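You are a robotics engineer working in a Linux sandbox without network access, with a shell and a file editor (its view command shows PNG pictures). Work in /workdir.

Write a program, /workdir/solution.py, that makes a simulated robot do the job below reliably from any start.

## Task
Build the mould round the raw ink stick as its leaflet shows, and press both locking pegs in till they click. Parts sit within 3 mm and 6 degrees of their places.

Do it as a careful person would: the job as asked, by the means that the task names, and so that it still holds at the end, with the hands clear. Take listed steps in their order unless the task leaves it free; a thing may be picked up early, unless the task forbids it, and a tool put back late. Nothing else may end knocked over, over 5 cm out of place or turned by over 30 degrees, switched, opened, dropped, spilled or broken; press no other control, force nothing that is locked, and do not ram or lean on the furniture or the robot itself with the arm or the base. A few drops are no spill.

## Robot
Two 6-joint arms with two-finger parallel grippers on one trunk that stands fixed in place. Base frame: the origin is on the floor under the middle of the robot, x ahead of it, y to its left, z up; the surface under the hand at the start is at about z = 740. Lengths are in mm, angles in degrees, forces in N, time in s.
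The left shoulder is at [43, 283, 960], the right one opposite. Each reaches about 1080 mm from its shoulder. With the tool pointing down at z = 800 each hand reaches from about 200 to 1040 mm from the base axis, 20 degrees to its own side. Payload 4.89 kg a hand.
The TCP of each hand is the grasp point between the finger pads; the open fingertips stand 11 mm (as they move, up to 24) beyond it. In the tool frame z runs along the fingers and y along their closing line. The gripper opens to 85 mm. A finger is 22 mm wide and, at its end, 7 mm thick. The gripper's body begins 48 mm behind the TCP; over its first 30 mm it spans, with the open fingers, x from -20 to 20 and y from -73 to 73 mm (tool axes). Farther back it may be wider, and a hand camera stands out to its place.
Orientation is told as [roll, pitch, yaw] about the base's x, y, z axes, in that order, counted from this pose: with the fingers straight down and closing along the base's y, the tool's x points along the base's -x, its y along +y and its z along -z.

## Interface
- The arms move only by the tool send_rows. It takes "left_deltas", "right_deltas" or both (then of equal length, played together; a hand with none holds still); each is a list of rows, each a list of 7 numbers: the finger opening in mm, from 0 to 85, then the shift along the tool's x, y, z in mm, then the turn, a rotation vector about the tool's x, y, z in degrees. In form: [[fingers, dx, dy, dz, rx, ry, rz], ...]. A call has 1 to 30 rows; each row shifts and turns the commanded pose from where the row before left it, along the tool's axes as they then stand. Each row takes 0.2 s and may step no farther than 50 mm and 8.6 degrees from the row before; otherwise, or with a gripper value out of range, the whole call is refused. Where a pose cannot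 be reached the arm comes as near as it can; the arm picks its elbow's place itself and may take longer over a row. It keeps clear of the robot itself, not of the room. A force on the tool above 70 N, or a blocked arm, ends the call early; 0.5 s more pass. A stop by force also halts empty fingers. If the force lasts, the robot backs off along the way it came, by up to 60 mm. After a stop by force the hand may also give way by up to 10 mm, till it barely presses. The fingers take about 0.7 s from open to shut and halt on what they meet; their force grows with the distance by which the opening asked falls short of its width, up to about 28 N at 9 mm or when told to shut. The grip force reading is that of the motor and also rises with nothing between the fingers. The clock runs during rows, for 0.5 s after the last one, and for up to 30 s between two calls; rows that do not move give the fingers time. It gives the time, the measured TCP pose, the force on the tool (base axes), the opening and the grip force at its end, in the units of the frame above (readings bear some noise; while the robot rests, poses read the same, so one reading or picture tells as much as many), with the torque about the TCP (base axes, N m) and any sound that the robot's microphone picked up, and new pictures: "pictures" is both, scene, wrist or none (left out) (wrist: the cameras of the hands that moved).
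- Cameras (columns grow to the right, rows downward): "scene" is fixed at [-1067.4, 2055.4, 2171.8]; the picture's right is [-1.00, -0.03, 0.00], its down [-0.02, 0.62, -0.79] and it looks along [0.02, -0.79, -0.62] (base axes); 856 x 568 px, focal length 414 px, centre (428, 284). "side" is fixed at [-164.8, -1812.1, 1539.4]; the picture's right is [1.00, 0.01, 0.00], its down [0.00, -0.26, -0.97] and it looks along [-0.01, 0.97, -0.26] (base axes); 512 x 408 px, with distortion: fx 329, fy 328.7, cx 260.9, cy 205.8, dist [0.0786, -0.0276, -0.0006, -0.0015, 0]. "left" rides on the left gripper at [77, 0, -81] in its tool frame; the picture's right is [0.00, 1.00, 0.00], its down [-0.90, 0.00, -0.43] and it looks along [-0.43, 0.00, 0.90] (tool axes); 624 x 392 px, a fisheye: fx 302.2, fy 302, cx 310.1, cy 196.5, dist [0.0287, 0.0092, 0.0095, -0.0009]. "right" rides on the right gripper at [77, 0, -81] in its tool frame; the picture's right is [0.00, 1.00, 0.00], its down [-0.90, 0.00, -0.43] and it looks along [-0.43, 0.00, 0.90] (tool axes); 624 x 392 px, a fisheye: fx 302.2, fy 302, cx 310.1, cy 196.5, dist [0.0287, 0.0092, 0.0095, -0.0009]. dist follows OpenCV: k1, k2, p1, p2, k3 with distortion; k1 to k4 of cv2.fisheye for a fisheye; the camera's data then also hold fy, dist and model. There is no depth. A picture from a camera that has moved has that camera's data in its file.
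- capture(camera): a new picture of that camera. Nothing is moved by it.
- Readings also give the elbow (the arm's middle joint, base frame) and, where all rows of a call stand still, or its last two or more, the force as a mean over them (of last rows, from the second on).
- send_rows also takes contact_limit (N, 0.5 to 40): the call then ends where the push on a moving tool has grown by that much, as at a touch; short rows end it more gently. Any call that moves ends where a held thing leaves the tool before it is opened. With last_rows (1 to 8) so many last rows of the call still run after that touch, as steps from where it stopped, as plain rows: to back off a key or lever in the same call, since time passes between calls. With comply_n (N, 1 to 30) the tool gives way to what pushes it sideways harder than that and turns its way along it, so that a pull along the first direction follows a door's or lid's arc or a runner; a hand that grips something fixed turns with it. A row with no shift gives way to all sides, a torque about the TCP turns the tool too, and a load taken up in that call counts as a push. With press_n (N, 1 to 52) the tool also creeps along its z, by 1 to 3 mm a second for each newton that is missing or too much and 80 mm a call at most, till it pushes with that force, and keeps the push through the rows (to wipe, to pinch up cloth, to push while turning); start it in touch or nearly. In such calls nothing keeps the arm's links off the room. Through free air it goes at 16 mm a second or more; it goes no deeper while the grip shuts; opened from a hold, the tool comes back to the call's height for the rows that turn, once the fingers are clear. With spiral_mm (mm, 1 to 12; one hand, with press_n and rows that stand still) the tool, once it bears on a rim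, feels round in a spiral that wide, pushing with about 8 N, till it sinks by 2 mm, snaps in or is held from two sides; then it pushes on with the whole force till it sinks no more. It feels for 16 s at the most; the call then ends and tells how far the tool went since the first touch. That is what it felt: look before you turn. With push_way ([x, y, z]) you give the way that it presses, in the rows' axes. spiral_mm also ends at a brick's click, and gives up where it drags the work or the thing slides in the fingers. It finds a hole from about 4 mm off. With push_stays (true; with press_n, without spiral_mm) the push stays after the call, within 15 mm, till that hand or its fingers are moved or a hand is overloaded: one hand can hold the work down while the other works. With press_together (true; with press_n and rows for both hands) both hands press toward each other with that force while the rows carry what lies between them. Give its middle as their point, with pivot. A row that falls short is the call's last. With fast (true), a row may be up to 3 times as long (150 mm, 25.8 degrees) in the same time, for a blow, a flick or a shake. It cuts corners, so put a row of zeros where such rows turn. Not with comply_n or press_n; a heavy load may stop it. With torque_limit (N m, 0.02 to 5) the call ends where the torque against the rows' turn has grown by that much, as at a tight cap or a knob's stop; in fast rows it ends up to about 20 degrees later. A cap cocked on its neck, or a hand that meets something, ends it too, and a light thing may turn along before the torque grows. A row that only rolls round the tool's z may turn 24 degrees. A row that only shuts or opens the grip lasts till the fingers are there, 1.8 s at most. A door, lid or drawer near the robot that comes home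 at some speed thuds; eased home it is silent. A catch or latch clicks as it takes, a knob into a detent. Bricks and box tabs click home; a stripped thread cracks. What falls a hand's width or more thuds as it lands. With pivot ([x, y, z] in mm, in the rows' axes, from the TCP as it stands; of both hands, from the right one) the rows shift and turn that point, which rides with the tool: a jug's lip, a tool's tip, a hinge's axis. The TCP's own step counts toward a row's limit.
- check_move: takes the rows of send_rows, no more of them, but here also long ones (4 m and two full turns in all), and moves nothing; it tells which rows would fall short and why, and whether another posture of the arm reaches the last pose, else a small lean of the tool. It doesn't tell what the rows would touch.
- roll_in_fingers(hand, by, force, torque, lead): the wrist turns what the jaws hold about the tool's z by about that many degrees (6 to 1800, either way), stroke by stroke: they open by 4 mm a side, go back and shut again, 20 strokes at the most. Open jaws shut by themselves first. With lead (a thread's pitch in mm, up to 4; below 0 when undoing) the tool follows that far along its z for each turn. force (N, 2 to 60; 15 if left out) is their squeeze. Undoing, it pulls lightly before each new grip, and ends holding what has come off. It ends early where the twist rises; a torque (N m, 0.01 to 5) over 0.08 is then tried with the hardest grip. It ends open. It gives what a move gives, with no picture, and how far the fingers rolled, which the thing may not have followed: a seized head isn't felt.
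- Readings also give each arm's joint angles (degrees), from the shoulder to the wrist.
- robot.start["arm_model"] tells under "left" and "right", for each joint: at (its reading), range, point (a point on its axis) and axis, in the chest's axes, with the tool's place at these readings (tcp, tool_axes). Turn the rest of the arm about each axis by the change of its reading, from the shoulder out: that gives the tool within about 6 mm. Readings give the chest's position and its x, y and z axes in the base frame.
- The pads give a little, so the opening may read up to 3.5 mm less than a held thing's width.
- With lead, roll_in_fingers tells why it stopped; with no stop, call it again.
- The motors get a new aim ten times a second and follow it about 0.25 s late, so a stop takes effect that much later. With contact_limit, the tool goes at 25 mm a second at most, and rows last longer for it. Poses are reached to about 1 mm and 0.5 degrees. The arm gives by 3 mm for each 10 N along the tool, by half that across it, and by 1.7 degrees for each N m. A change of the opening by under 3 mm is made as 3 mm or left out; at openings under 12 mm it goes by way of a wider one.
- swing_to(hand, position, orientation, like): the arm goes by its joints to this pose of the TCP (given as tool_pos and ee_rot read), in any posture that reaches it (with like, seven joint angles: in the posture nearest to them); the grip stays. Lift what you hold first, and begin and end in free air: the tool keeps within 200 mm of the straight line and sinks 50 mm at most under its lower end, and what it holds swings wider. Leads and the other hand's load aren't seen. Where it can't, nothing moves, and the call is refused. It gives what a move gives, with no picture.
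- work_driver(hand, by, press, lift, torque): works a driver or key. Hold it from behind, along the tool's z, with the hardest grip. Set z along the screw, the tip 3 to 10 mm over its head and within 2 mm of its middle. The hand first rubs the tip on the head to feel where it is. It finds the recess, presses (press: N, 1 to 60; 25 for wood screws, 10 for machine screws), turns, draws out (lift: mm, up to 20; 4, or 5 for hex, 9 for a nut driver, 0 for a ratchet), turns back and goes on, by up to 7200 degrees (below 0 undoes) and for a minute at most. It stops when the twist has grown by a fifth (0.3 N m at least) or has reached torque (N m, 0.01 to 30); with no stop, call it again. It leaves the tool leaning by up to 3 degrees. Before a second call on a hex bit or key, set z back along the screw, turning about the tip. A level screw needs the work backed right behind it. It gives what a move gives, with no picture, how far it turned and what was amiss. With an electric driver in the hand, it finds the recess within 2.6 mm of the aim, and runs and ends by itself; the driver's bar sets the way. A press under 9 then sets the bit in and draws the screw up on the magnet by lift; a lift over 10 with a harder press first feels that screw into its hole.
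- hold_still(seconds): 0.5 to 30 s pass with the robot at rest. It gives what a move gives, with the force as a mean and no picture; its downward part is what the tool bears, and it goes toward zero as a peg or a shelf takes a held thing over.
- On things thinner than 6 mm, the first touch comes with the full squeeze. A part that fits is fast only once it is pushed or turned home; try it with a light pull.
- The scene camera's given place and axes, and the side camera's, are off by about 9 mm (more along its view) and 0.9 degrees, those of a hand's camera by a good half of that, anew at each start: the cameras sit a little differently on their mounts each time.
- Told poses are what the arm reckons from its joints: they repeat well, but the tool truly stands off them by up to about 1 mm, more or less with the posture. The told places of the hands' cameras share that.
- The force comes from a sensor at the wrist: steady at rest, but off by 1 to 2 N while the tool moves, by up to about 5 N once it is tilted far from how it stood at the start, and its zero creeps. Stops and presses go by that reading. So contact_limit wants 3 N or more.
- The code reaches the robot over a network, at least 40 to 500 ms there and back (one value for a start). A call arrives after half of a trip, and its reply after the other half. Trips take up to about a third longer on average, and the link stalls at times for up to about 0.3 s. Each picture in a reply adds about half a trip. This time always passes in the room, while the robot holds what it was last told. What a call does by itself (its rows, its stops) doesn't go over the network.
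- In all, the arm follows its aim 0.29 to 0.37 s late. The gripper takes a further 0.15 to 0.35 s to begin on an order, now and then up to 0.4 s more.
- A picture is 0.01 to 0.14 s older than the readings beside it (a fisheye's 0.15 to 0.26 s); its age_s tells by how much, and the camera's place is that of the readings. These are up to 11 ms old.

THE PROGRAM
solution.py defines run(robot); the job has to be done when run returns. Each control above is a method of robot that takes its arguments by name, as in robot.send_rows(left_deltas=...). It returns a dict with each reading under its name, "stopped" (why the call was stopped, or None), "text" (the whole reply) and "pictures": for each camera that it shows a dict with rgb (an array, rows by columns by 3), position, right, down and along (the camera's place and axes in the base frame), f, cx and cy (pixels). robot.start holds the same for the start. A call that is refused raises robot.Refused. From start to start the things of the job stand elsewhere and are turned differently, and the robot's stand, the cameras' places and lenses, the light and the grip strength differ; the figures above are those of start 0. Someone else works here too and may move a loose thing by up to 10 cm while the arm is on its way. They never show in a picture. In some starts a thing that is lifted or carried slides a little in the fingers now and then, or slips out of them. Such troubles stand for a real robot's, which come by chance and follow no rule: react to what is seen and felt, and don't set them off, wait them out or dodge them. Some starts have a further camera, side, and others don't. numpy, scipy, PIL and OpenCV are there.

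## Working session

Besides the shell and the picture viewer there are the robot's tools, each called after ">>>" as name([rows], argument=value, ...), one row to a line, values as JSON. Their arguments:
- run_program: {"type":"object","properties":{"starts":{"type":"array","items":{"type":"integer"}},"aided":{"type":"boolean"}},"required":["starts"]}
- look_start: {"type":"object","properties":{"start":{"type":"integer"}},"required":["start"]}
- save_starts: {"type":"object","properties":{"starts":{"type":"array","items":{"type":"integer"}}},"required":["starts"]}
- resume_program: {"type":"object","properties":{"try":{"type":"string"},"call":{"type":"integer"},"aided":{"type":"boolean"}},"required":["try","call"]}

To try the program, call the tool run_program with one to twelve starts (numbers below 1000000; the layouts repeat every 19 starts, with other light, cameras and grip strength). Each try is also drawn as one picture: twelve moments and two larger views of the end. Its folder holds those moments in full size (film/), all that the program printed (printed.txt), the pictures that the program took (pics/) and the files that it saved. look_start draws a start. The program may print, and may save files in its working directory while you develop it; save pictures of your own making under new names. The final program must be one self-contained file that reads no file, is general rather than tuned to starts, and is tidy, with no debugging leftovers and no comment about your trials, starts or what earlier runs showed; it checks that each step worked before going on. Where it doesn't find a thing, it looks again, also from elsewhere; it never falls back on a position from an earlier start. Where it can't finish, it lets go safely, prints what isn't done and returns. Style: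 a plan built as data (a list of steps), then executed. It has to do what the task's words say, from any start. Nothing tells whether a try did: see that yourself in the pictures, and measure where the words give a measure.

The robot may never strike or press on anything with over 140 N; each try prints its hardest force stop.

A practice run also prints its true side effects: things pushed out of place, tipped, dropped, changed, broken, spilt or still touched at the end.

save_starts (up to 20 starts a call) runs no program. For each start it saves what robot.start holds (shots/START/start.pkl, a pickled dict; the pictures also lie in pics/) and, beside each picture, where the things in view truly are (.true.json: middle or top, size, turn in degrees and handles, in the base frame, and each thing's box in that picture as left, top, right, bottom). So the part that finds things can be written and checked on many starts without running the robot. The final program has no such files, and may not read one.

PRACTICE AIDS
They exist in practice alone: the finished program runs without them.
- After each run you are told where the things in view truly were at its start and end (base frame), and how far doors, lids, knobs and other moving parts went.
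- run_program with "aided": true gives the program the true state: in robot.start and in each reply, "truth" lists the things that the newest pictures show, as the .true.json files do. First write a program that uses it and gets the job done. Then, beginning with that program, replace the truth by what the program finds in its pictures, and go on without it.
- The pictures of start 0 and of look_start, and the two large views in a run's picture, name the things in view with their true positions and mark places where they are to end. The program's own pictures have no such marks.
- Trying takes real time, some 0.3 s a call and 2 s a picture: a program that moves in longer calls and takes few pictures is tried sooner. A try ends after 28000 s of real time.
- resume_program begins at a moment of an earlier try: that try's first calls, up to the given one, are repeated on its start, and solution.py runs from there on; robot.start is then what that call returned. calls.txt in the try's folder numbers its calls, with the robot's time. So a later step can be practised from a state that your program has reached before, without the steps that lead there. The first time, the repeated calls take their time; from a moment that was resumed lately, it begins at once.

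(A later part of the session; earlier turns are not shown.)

>>> run_program(starts=[90001,90002,90003,90004,90005,90006,90007,90008,90009,90010])

```text
start 90001: the program ran to its end; ended at 1088 s after 355 calls; force stops 0; side effects: none; picture: runs/048_start90001/film.png
truly, at the start (base frame, mm): carved die middle [932.0, 219.0, 746.0], turned -167.0 degrees; end block middle [662.0, 82.0, 754.0], turned 43.0 degrees; side cheek middle [870.0, -121.0, 754.0], turned 94.0 degrees; end block middle [593.0, 102.0, 754.0], turned 146.0 degrees; side cheek middle [820.0, -344.0, 754.0], turned 176.0 degrees; raw ink stick middle [674.0, 166.0, 746.0], turned 92.0 degrees; red pressing block middle [799.0, 141.0, 749.0], turned -121.0 degrees; mould yoke middle [645.0, -32.0, 746.0], turned -134.0 degrees; blue locking peg middle [812.0, -204.0, 749.0], turned -152.0 degrees; peg holder middle [667.0, -248.0, 756.0], turned -90.0 degrees
truly, at the end (base frame, mm): carved die middle [797.0, -50.0, 766.0], turned 90.0 degrees; side cheek middle [818.0, -50.0, 774.0], turned 90.0 degrees; end block middle [797.0, 3.0, 774.0], turned 90.0 degrees; side cheek middle [776.0, -50.0, 774.0], turned -90.0 degrees; red pressing block middle [797.0, -50.0, 793.0], turned -90.0 degrees; mould yoke middle [797.0, -49.0, 809.0], turned -90.0 degrees; blue locking peg middle [797.0, 33.0, 811.0], turned -165.0 degrees; blue locking peg middle [797.0, -133.0, 811.0], turned -161.0 degrees; brush rest middle [640.0, 500.0, 746.0], turned -90.0 degrees; blue-bound cane middle [625.0, -755.0, 755.0], turned -179.0 degrees; brass brush cap middle [720.0, 435.0, 761.0], turned -90.0 degrees; white mixing dish middle [720.0, 512.0, 749.0], turned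 -90.0 degrees; white-bound cane middle [671.0, -755.0, 755.0], turned -179.0 degrees
lay the carved die on its pins: the carved die does not lie as it did
lay the carved die on its pins: the fingers met something at the carved die
lay the carved die on its pins: the fingers met something at the carved die

start 90002: the program ran to its end; ended at 713 s after 252 calls; force stops 0; side effects: none; picture: runs/048_start90002/film.png
truly, at the start (base frame, mm): carved die middle [622.0, 20.0, 746.0], turned 83.0 degrees; end block middle [780.0, 284.0, 754.0], turned 101.0 degrees; side cheek middle [798.0, -272.0, 754.0], turned -99.0 degrees; end block middle [771.0, 115.0, 754.0], turned 11.0 degrees; side cheek middle [651.0, -224.0, 754.0], turned 61.0 degrees; raw ink stick middle [603.0, 392.0, 746.0], turned 74.0 degrees; red pressing block middle [639.0, 293.0, 749.0], turned 18.0 degrees; mould yoke middle [554.0, 37.0, 746.0], turned 83.0 degrees; blue locking peg middle [485.0, -111.0, 750.0], turned -174.0 degrees; blue locking peg middle [715.0, -114.0, 749.0], turned 95.0 degrees; peg holder middle [567.0, -148.0, 756.0], turned -90.0 degrees; black-bound cane middle [663.0, -655.0, 755.0], turned -179.0 degrees; red-bound cane middle [617.0, -655.0, 755.0], turned -179.0 degrees; white-bound cane middle [571.0, -655.0, 755.0], turned -179.0 degrees; cane rest middle [592.0, -655.0, 746.0], turned -90.0 degrees; blue-bound cane middle [525.0, -655.0, 755.0], turned -179.0 degrees
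truly, at the end (base frame, mm): carved die middle [697.0, 50.0, 766.0], turned 90.0 degrees; end block middle [697.0, 103.0, 774.0], turned -90.0 degrees; side cheek middle [676.0, 50.0, 774.0], turned -90.0 degrees; end block middle [697.0, -3.0, 774.0], turned 90.0 degrees; side cheek middle [718.0, 50.0, 774.0], turned -90.0 degrees; red pressing block middle [698.0, 50.0, 793.0], turned 90.0 degrees; mould yoke middle [697.0, 50.0, 809.0], turned 90.0 degrees; blue locking peg middle [697.0, -33.0, 811.0], turned 154.0 degrees; blue locking peg middle [697.0, 133.0, 811.0], turned -163.0 degrees; brush rest middle [540.0, 600.0, 746.0], turned -90.0 degrees; blue-bound cane middle [525.0, -655.0, 755.0], turned -179.0 degrees; white-bound cane middle [571.0, -655.0, 755.0], turned -179.0 degrees; cane rest middle [592.0, -655.0, 746.0], turned -90.0 degrees; white mixing dish middle [620.0, 612.0, 749.0], turned -90.0 degrees; red-bound cane middle [617.0, -655.0, 755.0], turned -179.0 degrees; black-bound cane middle [663.0, -655.0, 755.0], turned -179.0 degrees

start 90003: the program ran to its end; ended at 763 s after 246 calls; force stops 0; side effects: none; picture: runs/048_start90003/film.png
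truly, at the start (base frame, mm): carved die middle [740.0, 258.0, 746.0], turned -124.0 degrees; end block middle [722.0, 367.0, 754.0], turned -42.0 degrees; side cheek middle [720.0, -196.0, 754.0], turned -179.0 degrees; end block middle [825.0, -39.0, 754.0], turned -19.0 degrees; side cheek middle [762.0, -116.0, 754.0], turned 157.0 degrees; raw ink stick middle [569.0, 162.0, 746.0], turned 92.0 degrees; red pressing block middle [596.0, 257.0, 749.0], turned -31.0 degrees; mould yoke middle [663.0, 83.0, 746.0], turned 105.0 degrees; blue locking peg middle [593.0, -236.0, 749.0], turned -179.0 degrees; blue locking peg middle [554.0, -26.0, 749.0], turned 117.0 degrees; peg holder middle [617.0, -148.0, 756.0], turned -90.0 degrees
truly, at the end (base frame, mm): carved die middle [747.0, 50.0, 766.0], turned 90.0 degrees; end block middle [747.0, -3.0, 774.0], turned -90.0 degrees; side cheek middle [768.0, 50.0, 774.0], turned 90.0 degrees; end block middle [747.0, 103.0, 774.0], turned -90.0 degrees; side cheek middle [726.0, 50.0, 774.0], turned -90.0 degrees; raw ink stick middle [748.0, 50.0, 778.0], turned 90.0 degrees; red pressing block middle [748.0, 50.0, 793.0], turned -90.0 degrees; mould yoke middle [747.0, 50.0, 809.0], turned 90.0 degrees; blue locking peg middle [747.0, -33.0, 811.0], turned -169.0 degrees; blue locking peg middle [747.0, 133.0, 811.0], turned -165.0 degrees; pocket brush middle [589.0, 585.0, 752.0], turned 0.0 degrees; blue-bound cane middle [575.0, -655.0, 755.0], turned -179.0 degrees; brush rest middle [590.0, 600.0, 746.0], turned -90.0 degrees; white-bound cane middle [621.0, -655.0, 755.0], turned -179.0 degrees; brass brush cap middle [670.0, 535.0, 761.0], turned -90.0 degrees; cane rest middle [642.0, -655.0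, 746.0], turned -90.0 degrees

start 90004: the program ran to its end; ended at 779 s after 276 calls; force stops 0; side effects: none; picture: runs/048_start90004/film.png
truly, at the start (base frame, mm): carved die middle [617.0, 249.0, 746.0], turned -67.0 degrees; end block middle [601.0, 29.0, 754.0], turned -156.0 degrees; side cheek middle [550.0, -144.0, 754.0], turned 175.0 degrees; end block middle [506.0, 217.0, 754.0], turned -63.0 degrees; side cheek middle [717.0, -295.0, 754.0], turned 2.0 degrees; raw ink stick middle [764.0, -11.0, 746.0], turned 104.0 degrees; red pressing block middle [545.0, -33.0, 749.0], turned 15.0 degrees; mould yoke middle [492.0, -276.0, 746.0], turned 85.0 degrees; blue locking peg middle [519.0, 130.0, 749.0], turned 139.0 degrees; blue locking peg middle [615.0, -362.0, 749.0], turned 82.0 degrees; brass brush cap middle [620.0, 385.0, 761.0], turned -90.0 degrees; peg holder middle [567.0, -298.0, 756.0], turned -90.0 degrees; cork stopper middle [697.0, 387.0, 751.0], turned -90.0 degrees; pocket brush middle [539.0, 435.0, 752.0], turned 0.0 degrees; brush rest middle [540.0, 450.0, 746.0], turned -90.0 degrees; white mixing dish middle [620.0, 462.0, 749.0], turned -90.0 degrees
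truly, at the end (base frame, mm): carved die middle [697.0, -100.0, 766.0], turned 90.0 degrees; end block middle [697.0, -47.0, 774.0], turned 0.0 degrees; side cheek middle [718.0, -100.0, 774.0], turned 90.0 degrees; end block middle [697.0, -153.0, 774.0], turned 90.0 degrees; side cheek middle [677.0, -100.0, 774.0], turned -90.0 degrees; raw ink stick middle [697.0, -100.0, 778.0], turned 91.0 degrees; red pressing block middle [697.0, -101.0, 793.0], turned 90.0 degrees; mould yoke middle [697.0, -100.0, 809.0], turned 90.0 degrees; blue locking peg middle [697.0, -183.0, 811.0], turned 154.0 degrees; blue locking peg middle [697.0, -17.0, 811.0], turned 178.0 degrees; pocket brush middle [539.0, 435.0, 752.0], turned 0.0 degrees; brush rest middle [540.0, 450.0, 746.0], turned -90.0 degrees; white mixing dish middle [620.0, 462.0, 749.0], turned -90.0 degrees; brass brush cap middle [620.0, 385.0, 761.0], turned -90.0 degrees; peg holder middle [567.0, -298.0, 756.0], turned -90.0 degrees; paint block middle [662.0, 630.0, 753.0], turned -90.0 degrees
lay the carved die on its pins: the carved die does not lie as it did
lay the yoke on the posts: the yoke does not lie as it did

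start 90005: the program ran to its end; ended at 743 s after 257 calls; force stops 0; side effects: none; picture: runs/048_start90005/film.png
truly, at the start (base frame, mm): carved die middle [597.0, 198.0, 746.0], turned -158.0 degrees; end block middle [716.0, 195.0, 754.0], turned -169.0 degrees; side cheek middle [749.0, -159.0, 754.0], turned 93.0 degrees; end block middle [644.0, 349.0, 754.0], turned 43.0 degrees; side cheek middle [657.0, -256.0, 754.0], turned 49.0 degrees; raw ink stick middle [516.0, 287.0, 746.0], turned 48.0 degrees; red pressing block middle [784.0, 370.0, 749.0], turned 12.0 degrees; mould yoke middle [554.0, 70.0, 746.0], turned -157.0 degrees; blue locking peg middle [638.0, 290.0, 749.0], turned -173.0 degrees; blue locking peg middle [678.0, -117.0, 749.0], turned -63.0 degrees; brass brush cap middle [620.0, 535.0, 761.0], turned -90.0 degrees; peg holder middle [567.0, -148.0, 756.0], turned -90.0 degrees; cork stopper middle [697.0, 537.0, 751.0], turned -90.0 degrees; pocket brush middle [539.0, 585.0, 752.0], turned 0.0 degrees; teal water pot middle [697.0, 615.0, 761.0], turned -90.0 degrees; white mixing dish middle [620.0, 612.0, 749.0], turned -90.0 degrees
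truly, at the end (base frame, mm): carved die middle [697.0, 50.0, 766.0], turned -90.0 degrees; end block middle [697.0, -3.0, 774.0], turned 180.0 degrees; side cheek middle [676.0, 50.0, 774.0], turned 90.0 degrees; end block middle [697.0, 103.0, 774.0], turned 0.0 degrees; side cheek middle [718.0, 50.0, 774.0], turned -90.0 degrees; red pressing block middle [697.0, 49.0, 793.0], turned 90.0 degrees; mould yoke middle [697.0, 50.0, 809.0], turned -90.0 degrees; blue locking peg middle [697.0, -33.0, 811.0], turned 179.0 degrees; blue locking peg middle [697.0, 133.0, 811.0], turned -163.0 degrees; pocket brush middle [539.0, 585.0, 752.0], turned 0.0 degrees; brush rest middle [540.0, 600.0, 746.0], turned -90.0 degrees; blue-bound cane middle [525.0, -655.0, 755.0], turned -179.0 degrees; white-bound cane middle [571.0, -655.0, 755.0], turned -179.0 degrees; brass brush cap middle [620.0, 535.0, 761.0], turned -90.0 degrees; cane rest middle [592.0, -655.0, 746.0], turned -90.0 degrees; white mixing dish middle [620.0, 612.0, 749.0], turned -90.0 degrees

start 90006: the program ran to its end; ended at 806 s after 291 calls; force stops 0; side effects: none; picture: runs/048_start90006/film.png
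truly, at the start (base frame, mm): carved die middle [680.0, 338.0, 746.0], turned 40.0 degrees; end block middle [530.0, 227.0, 754.0], turned 111.0 degrees; side cheek middle [740.0, -293.0, 754.0], turned -49.0 degrees; end block middle [476.0, 5.0, 754.0], turned -178.0 degrees; side cheek middle [725.0, -179.0, 754.0], turned -30.0 degrees; raw ink stick middle [529.0, 165.0, 746.0], turned 13.0 degrees; red pressing block middle [734.0, 186.0, 749.0], turned -89.0 degrees; mould yoke middle [600.0, 121.0, 746.0], turned 89.0 degrees; blue locking peg middle [542.0, -57.0, 749.0], turned 179.0 degrees; blue locking peg middle [510.0, -298.0, 749.0], turned -163.0 degrees; peg holder middle [567.0, -198.0, 756.0], turned -90.0 degrees; mould leaflet middle [906.0, -17.0, 873.0], turned -91.0 degrees
truly, at the end (base frame, mm): carved die middle [697.0, 0.0, 766.0], turned -90.0 degrees; end block middle [697.0, 53.0, 774.0], turned -90.0 degrees; side cheek middle [676.0, 0.0, 774.0], turned -90.0 degrees; end block middle [697.0, -53.0, 774.0], turned 180.0 degrees; side cheek middle [718.0, 0.0, 774.0], turned 90.0 degrees; raw ink stick middle [697.0, 1.0, 778.0], turned 90.0 degrees; red pressing block middle [697.0, 0.0, 793.0], turned -90.0 degrees; mould yoke middle [697.0, 0.0, 809.0], turned 90.0 degrees; blue locking peg middle [697.0, 83.0, 811.0], turned -169.0 degrees; blue locking peg middle [697.0, -83.0, 811.0], turned -167.0 degrees; pocket brush middle [539.0, 535.0, 752.0], turned 0.0 degrees; brush rest middle [540.0, 550.0, 746.0], turned -90.0 degrees; blue-bound cane middle [525.0, -705.0, 755.0], turned -179.0 degrees; brass brush cap middle [620.0, 485.0, 761.0], turned -90.0 degrees; white mixing dish middle [620.0, 562.0, 749.0],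 turned -90.0 degrees; white-bound cane middle [571.0, -705.0, 755.0], turned -179.0 degrees
put in the ink stick: the ink stick does not lie as it did

start 90007: the program ran to its end; ended at 777 s after 281 calls; force stops 0; side effects: none; picture: runs/048_start90007/film.png
truly, at the start (base frame, mm): carved die middle [799.0, 251.0, 746.0], turned 121.0 degrees; end block middle [719.0, 329.0, 754.0], turned -174.0 degrees; side cheek middle [791.0, -134.0, 754.0], turned 110.0 degrees; end block middle [647.0, 263.0, 754.0], turned -117.0 degrees; side cheek middle [772.0, -235.0, 754.0], turned -177.0 degrees; raw ink stick middle [676.0, 399.0, 746.0], turned 122.0 degrees; red pressing block middle [724.0, 226.0, 749.0], turned -65.0 degrees; mould yoke middle [587.0, 129.0, 746.0], turned 44.0 degrees; blue locking peg middle [561.0, -6.0, 749.0], turned -139.0 degrees; blue locking peg middle [827.0, 41.0, 749.0], turned -169.0 degrees; peg holder middle [617.0, -148.0, 756.0], turned -90.0 degrees; brass brush cap middle [670.0, 535.0, 761.0], turned -90.0 degrees; mould leaflet middle [953.0, 50.0, 873.0], turned -90.0 degrees; white-bound cane middle [621.0, -655.0, 755.0], turned -179.0 degrees; blue-bound cane middle [575.0, -655.0, 755.0], turned -179.0 degrees; red-bound cane middle [667.0, -655.0, 755.0], turned -179.0 degrees
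truly, at the end (base frame, mm): end block middle [747.0, -3.0, 774.0], turned 180.0 degrees; side cheek middle [726.0, 50.0, 774.0], turned 90.0 degrees; end block middle [747.0, 103.0, 774.0], turned 0.0 degrees; side cheek middle [768.0, 50.0, 774.0], turned -90.0 degrees; raw ink stick middle [747.0, 49.0, 778.0], turned -90.0 degrees; red pressing block middle [748.0, 50.0, 793.0], turned -90.0 degrees; mould yoke middle [747.0, 50.0, 809.0], turned 90.0 degrees; blue locking peg middle [747.0, -33.0, 811.0], turned -169.0 degrees; blue locking peg middle [747.0, 133.0, 811.0], turned -161.0 degrees; pocket brush middle [589.0, 585.0, 752.0], turned 0.0 degrees; blue-bound cane middle [575.0, -655.0, 755.0], turned -179.0 degrees; brush rest middle [590.0, 600.0, 746.0], turned -90.0 degrees; white-bound cane middle [621.0, -655.0, 755.0], turned -179.0 degrees; brass brush cap middle [670.0, 535.0, 761.0], turned -90.0 degrees; cane rest middle [642.0, -655.0, 746.0], turned -90.0 degrees; white mixing dish middle [670.0, 612.0, 749.0], turned -90.0 degrees

start 90008: the program ran to its end; ended at 746 s after 268 calls; force stops 0; side effects: none; picture: runs/048_start90008/film.png
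truly, at the start (base frame, mm): carved die middle [571.0, 216.0, 746.0], turned 38.0 degrees; end block middle [818.0, -34.0, 754.0], turned -35.0 degrees; side cheek middle [740.0, -147.0, 754.0], turned 2.0 degrees; end block middle [545.0, 80.0, 754.0], turned -139.0 degrees; side cheek middle [814.0, -262.0, 754.0], turned 174.0 degrees; raw ink stick middle [733.0, 292.0, 746.0], turned -67.0 degrees; red pressing block middle [799.0, 237.0, 749.0], turned -89.0 degrees; mould yoke middle [624.0, -2.0, 746.0], turned -99.0 degrees; blue locking peg middle [662.0, 210.0, 749.0], turned 97.0 degrees; blue locking peg middle [712.0, -260.0, 749.0], turned -56.0 degrees; peg holder middle [617.0, -198.0, 756.0], turned -90.0 degrees; brass brush cap middle [670.0, 485.0, 761.0], turned -90.0 degrees; cork stopper middle [747.0, 487.0, 751.0], turned -90.0 degrees; pocket brush middle [589.0, 535.0, 752.0], turned 0.0 degrees; brush rest middle [590.0, 550.0, 746.0], turned -90.0 degrees; white mixing dish middle [670.0, 562.0, 749.0], turned -90.0 degrees
truly, at the end (base frame, mm): carved die middle [747.0, 0.0, 766.0], turned 90.0 degrees; end block middle [747.0, -53.0, 774.0], turned 89.0 degrees; side cheek middle [727.0, 0.0, 774.0], turned -90.0 degrees; end block middle [747.0, 53.0, 774.0], turned 180.0 degrees; side cheek middle [768.0, 0.0, 774.0], turned -90.0 degrees; raw ink stick middle [747.0, 1.0, 778.0], turned -90.0 degrees; red pressing block middle [747.0, 1.0, 793.0], turned -90.0 degrees; mould yoke middle [747.0, 0.0, 809.0], turned -90.0 degrees; blue locking peg middle [747.0, -83.0, 811.0], turned 169.0 degrees; blue locking peg middle [747.0, 83.0, 811.0], turned -148.0 degrees; pocket brush middle [589.0, 535.0, 752.0], turned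 0.0 degrees; brush rest middle [590.0, 550.0, 746.0], turned -90.0 degrees; blue-bound cane middle [575.0, -705.0, 755.0], turned -179.0 degrees; brass brush cap middle [670.0, 485.0, 761.0], turned -90.0 degrees; white mixing dish middle [670.0, 562.0, 749.0], turned -90.0 degrees; white-bound cane middle [621.0, -705.0, 755.0], turned -179.0 degrees

start 90009: the program ran to its end; ended at 739 s after 265 calls; force stops 0; side effects: none; picture: runs/048_start90009/film.png
truly, at the start (base frame, mm): carved die middle [665.0, 303.0, 746.0], turned 136.0 degrees; end block middle [769.0, 338.0, 754.0], turned 35.0 degrees; side cheek middle [725.0, -139.0, 754.0], turned -91.0 degrees; end block middle [853.0, 312.0, 754.0], turned -55.0 degrees; side cheek middle [722.0, 9.0, 754.0], turned -85.0 degrees; raw ink stick middle [737.0, 235.0, 746.0], turned 7.0 degrees; red pressing block middle [844.0, 226.0, 749.0], turned 131.0 degrees; mould yoke middle [647.0, 31.0, 746.0], turned -97.0 degrees; blue locking peg middle [782.0, -159.0, 749.0], turned -94.0 degrees; blue locking peg middle [804.0, -222.0, 749.0], turned 89.0 degrees; peg holder middle [667.0, -148.0, 756.0], turned -90.0 degrees; brass brush cap middle [720.0, 535.0, 761.0], turned -90.0 degrees; pocket brush middle [639.0, 585.0, 752.0], turned 0.0 degrees; brush rest middle [640.0, 600.0, 746.0], turned -90.0 degrees; cork stopper middle [797.0, 537.0, 751.0], turned -90.0 degrees; white mixing dish middle [720.0, 612.0, 749.0], turned -90.0 degrees
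truly, at the end (base frame, mm): carved die middle [797.0, 50.0, 766.0], turned 90.0 degrees; end block middle [797.0, -3.0, 774.0], turned 180.0 degrees; side cheek middle [818.0, 50.0, 774.0], turned -90.0 degrees; end block middle [797.0, 103.0, 774.0], turned 90.0 degrees; side cheek middle [776.0, 50.0, 774.0], turned -90.0 degrees; raw ink stick middle [795.0, 50.0, 778.0], turned 90.0 degrees; red pressing block middle [797.0, 50.0, 793.0], turned 90.0 degrees; mould yoke middle [797.0, 51.0, 809.0], turned -90.0 degrees; blue locking peg middle [797.0, -33.0, 811.0], turned -169.0 degrees; blue locking peg middle [797.0, 133.0, 811.0], turned 179.0 degrees; pocket brush middle [639.0, 585.0, 752.0], turned 0.0 degrees; blue-bound cane middle [625.0, -655.0, 755.0], turned -179.0 degrees; brush rest middle [640.0, 600.0, 746.0], turned -90.0 degrees; white-bound cane middle [671.0, -655.0, 755.0], turned -179.0 degrees; brass brush cap middle [720.0, 535.0, 761.0], turned -90.0 degrees; cane rest middle [692.0, -655.0, 746.0], turned -90.0 degrees

start 90010: the program ran to its end; ended at 810 s after 273 calls; force stops 0; side effects: none; picture: runs/048_start90010/film.png
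truly, at the start (base frame, mm): carved die middle [579.0, 208.0, 746.0], turned -81.0 degrees; end block middle [534.0, 28.0, 754.0], turned -113.0 degrees; side cheek middle [672.0, -254.0, 754.0], turned -31.0 degrees; end block middle [480.0, 59.0, 754.0], turned -108.0 degrees; side cheek middle [511.0, -240.0, 754.0], turned 91.0 degrees; raw ink stick middle [663.0, 176.0, 746.0], turned 71.0 degrees; red pressing block middle [774.0, 208.0, 749.0], turned -75.0 degrees; mould yoke middle [599.0, -101.0, 746.0], turned -102.0 degrees; blue locking peg middle [723.0, 64.0, 749.0], turned 61.0 degrees; blue locking peg middle [512.0, -350.0, 749.0], turned 121.0 degrees; peg holder middle [567.0, -298.0, 756.0], turned -90.0 degrees; mould leaflet middle [873.0, -115.0, 873.0], turned -90.0 degrees; brass brush cap middle [620.0, 385.0, 761.0], turned -90.0 degrees; cork stopper middle [697.0, 387.0, 751.0], turned -90.0 degrees; pocket brush middle [539.0, 435.0, 752.0], turned 0.0 degrees; white mixing dish middle [620.0, 462.0, 749.0], turned -90.0 degrees
truly, at the end (base frame, mm): carved die middle [697.0, -100.0, 766.0], turned -90.0 degrees; end block middle [697.0, -153.0, 774.0], turned 0.0 degrees; side cheek middle [718.0, -100.0, 774.0], turned 90.0 degrees; end block middle [697.0, -47.0, 774.0], turned 0.0 degrees; side cheek middle [676.0, -100.0, 774.0], turned 90.0 degrees; raw ink stick middle [697.0, -101.0, 778.0], turned 90.0 degrees; red pressing block middle [697.0, -100.0, 793.0], turned -90.0 degrees; mould yoke middle [697.0, -100.0, 809.0], turned 90.0 degrees; blue locking peg middle [697.0, -17.0, 811.0], turned 164.0 degrees; blue locking peg middle [697.0, -183.0, 811.0], turned -178.0 degrees; pocket brush middle [539.0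, 435.0, 752.0], turned 0.0 degrees; brush rest middle [540.0, 450.0, 746.0], turned -90.0 degrees; white mixing dish middle [620.0, 462.0, 749.0], turned -90.0 degrees; brass brush cap middle [620.0, 385.0, 761.0], turned -90.0 degrees; peg holder middle [567.0, -298.0, 756.0], turned -90.0 degrees; paint block middle [662.0, 630.0, 753.0], turned -90.0 degrees
```

```bash
cd /workdir && md5sum solution.py dev/final_v9.py && cat dev/sheet.py && python3 dev/sheet.py 048_start90001:797,-50 048_start90002:697,50 048_start90005:697,50 048_start90007:747,50
```

```text
6bdbd2f431f72f9bc33dfbdca0a2ce6b  solution.py
6bdbd2f431f72f9bc33dfbdca0a2ce6b  dev/final_v9.py
"""sheet.py RUN:bx,by ... : ink picture and two last pictures of each run, with the ink measured against the base"""
import sys, glob, json, cv2, numpy as np
sys.path.insert(0,'/workdir'); sys.dont_write_bytecode=True
import solution as S
from scipy.spatial.transform import Rotation
def cam(f):
    m=json.load(open(f[:-3]+'json')); P=np.eye(4)
    P[:3,:3]=Rotation.from_matrix(np.column_stack([m['right'],m['down'],m['along']])).as_matrix(); P[:3,3]=m['position']
    return m,P
def proj(m,P,pt):
    p=np.linalg.inv(P)@np.r_[pt,1]; r=np.hypot(p[0],p[1])+1e-9; a=np.arctan2(r,p[2])
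    return p[:2]/r*a*m['f']+(m['cx'],m['cy'])
M=np.eye(4); M[:3,:3]=Rotation.from_matrix(np.column_stack([[0,1,0],[0.9,0,0.43],[0.43,0,-0.9]])).as_matrix(); M[:3,3]=(-77,0,81)
tiles=[]
for arg in sys.argv[1:]:
    run,b=arg.split(':'); bx,by=map(float,b.split(','))
    fs=[f for f in sorted(glob.glob(f'/workdir/runs/{run}/pics/*.png')) if 'left' in f or 'right' in f]
    ink=None
    for f in fs:
        m,P=cam(f); hand=P@np.linalg.inv(M)
        if np.hypot(hand[0,3]-bx,hand[1,3]-by)<12 and hand[2,3]>850 and S.tilt(hand)<8:
            im=cv2.imread(f).astype(float)
            us=[proj(m,P,(bx,by+d,784)).astype(int) for d in (-20,0,20)]
            v=np.mean([im[u[1]-3:u[1]+4,u[0]-3:u[0]+4].reshape(-1,3).mean(0) for u in us],0)
            if v.max()<110 and v[2]/v[0]<1.45: ink=f
    row=[]
    for f in (ink,fs[-5],fs[-3]):
        if f is None: row.append(np.zeros((170,212,3),np.uint8)); continue
        m,P=cam(f); u=proj(m,P,(bx,by,785)); k=0.5 if f==ink else 0.66
        t=cv2.warpAffine(cv2.imread(f),np.array([[k,0,106-k*u[0]],[0,k,85-k*u[1]]]),(212,170),flags=cv2.INTER_AREA)
        cv2.putText(t,run.split('start')[1],(2,14),0,0.5,(0,0,255),1); row.append(t)
    if ink:
        m,P=cam(ink); m['rgb']=cv2.imread(ink)[:,:,::-1]
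        view=S.View(m,P@np.linalg.inv(M),30,M)
        parts=[(S.END,(s*53,0,14)) for s in (-1,1)]+[(S.CHEEK,(0,s*20.9,14)) for s in (-1,1)]
        base=S.frame((bx,by,760),(0,0,90))
        shifts=[S.frame((u,v,z)) for u in range(-12,13,2) for v in range(-12,13,2) for z in range(-12,13,3)]
        base=S.slide_onto_edges(view,S.BASE,base,shifts)
        for _ in range(2):
            others=[S.Thing(k,base@S.frame(p)) for k,p in parts]
            base=S.fit_pose([view],S.BASE,base,(8,8,8,1.5,1.5,1.5),(3,2,1,0.5,0.5),others)
        t=S.measure(view,S.INK,base@S.frame((0,0,18)),others,(2,2,0.2,0.2,0.2,3),(2,1,0.5,0.5))
        print(run,'base fit %.2f'%S.agreement(view,S.BASE,base,others)[0],'ink score %.2f'%t.score,'off',S.spelled(np.linalg.inv(base@S.frame((0,0,18)))@t.pose)[[0,1,5]].round(1))
    tiles.append(np.hstack(row))
while len(tiles)%2: tiles.append(np.zeros_like(tiles[0]))
cv2.imwrite('/workdir/view/v.png',np.vstack([np.hstack(tiles[i:i+2]) for i in range(0,len(tiles),2)]))
048_start90001 base fit 0.93 ink score 0.27 off [-0.2 -2.3  0.1]
048_start90002 base fit 0.94 ink score 0.45 off [ 0.1  1.9 -1. ]
048_start90005 base fit 0.95 ink score 0.57 off [-0.8 -1.   2.3]
048_start90007 base fit 0.95 ink score 0.71 off [-0.1  0.2 -0.1]
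```

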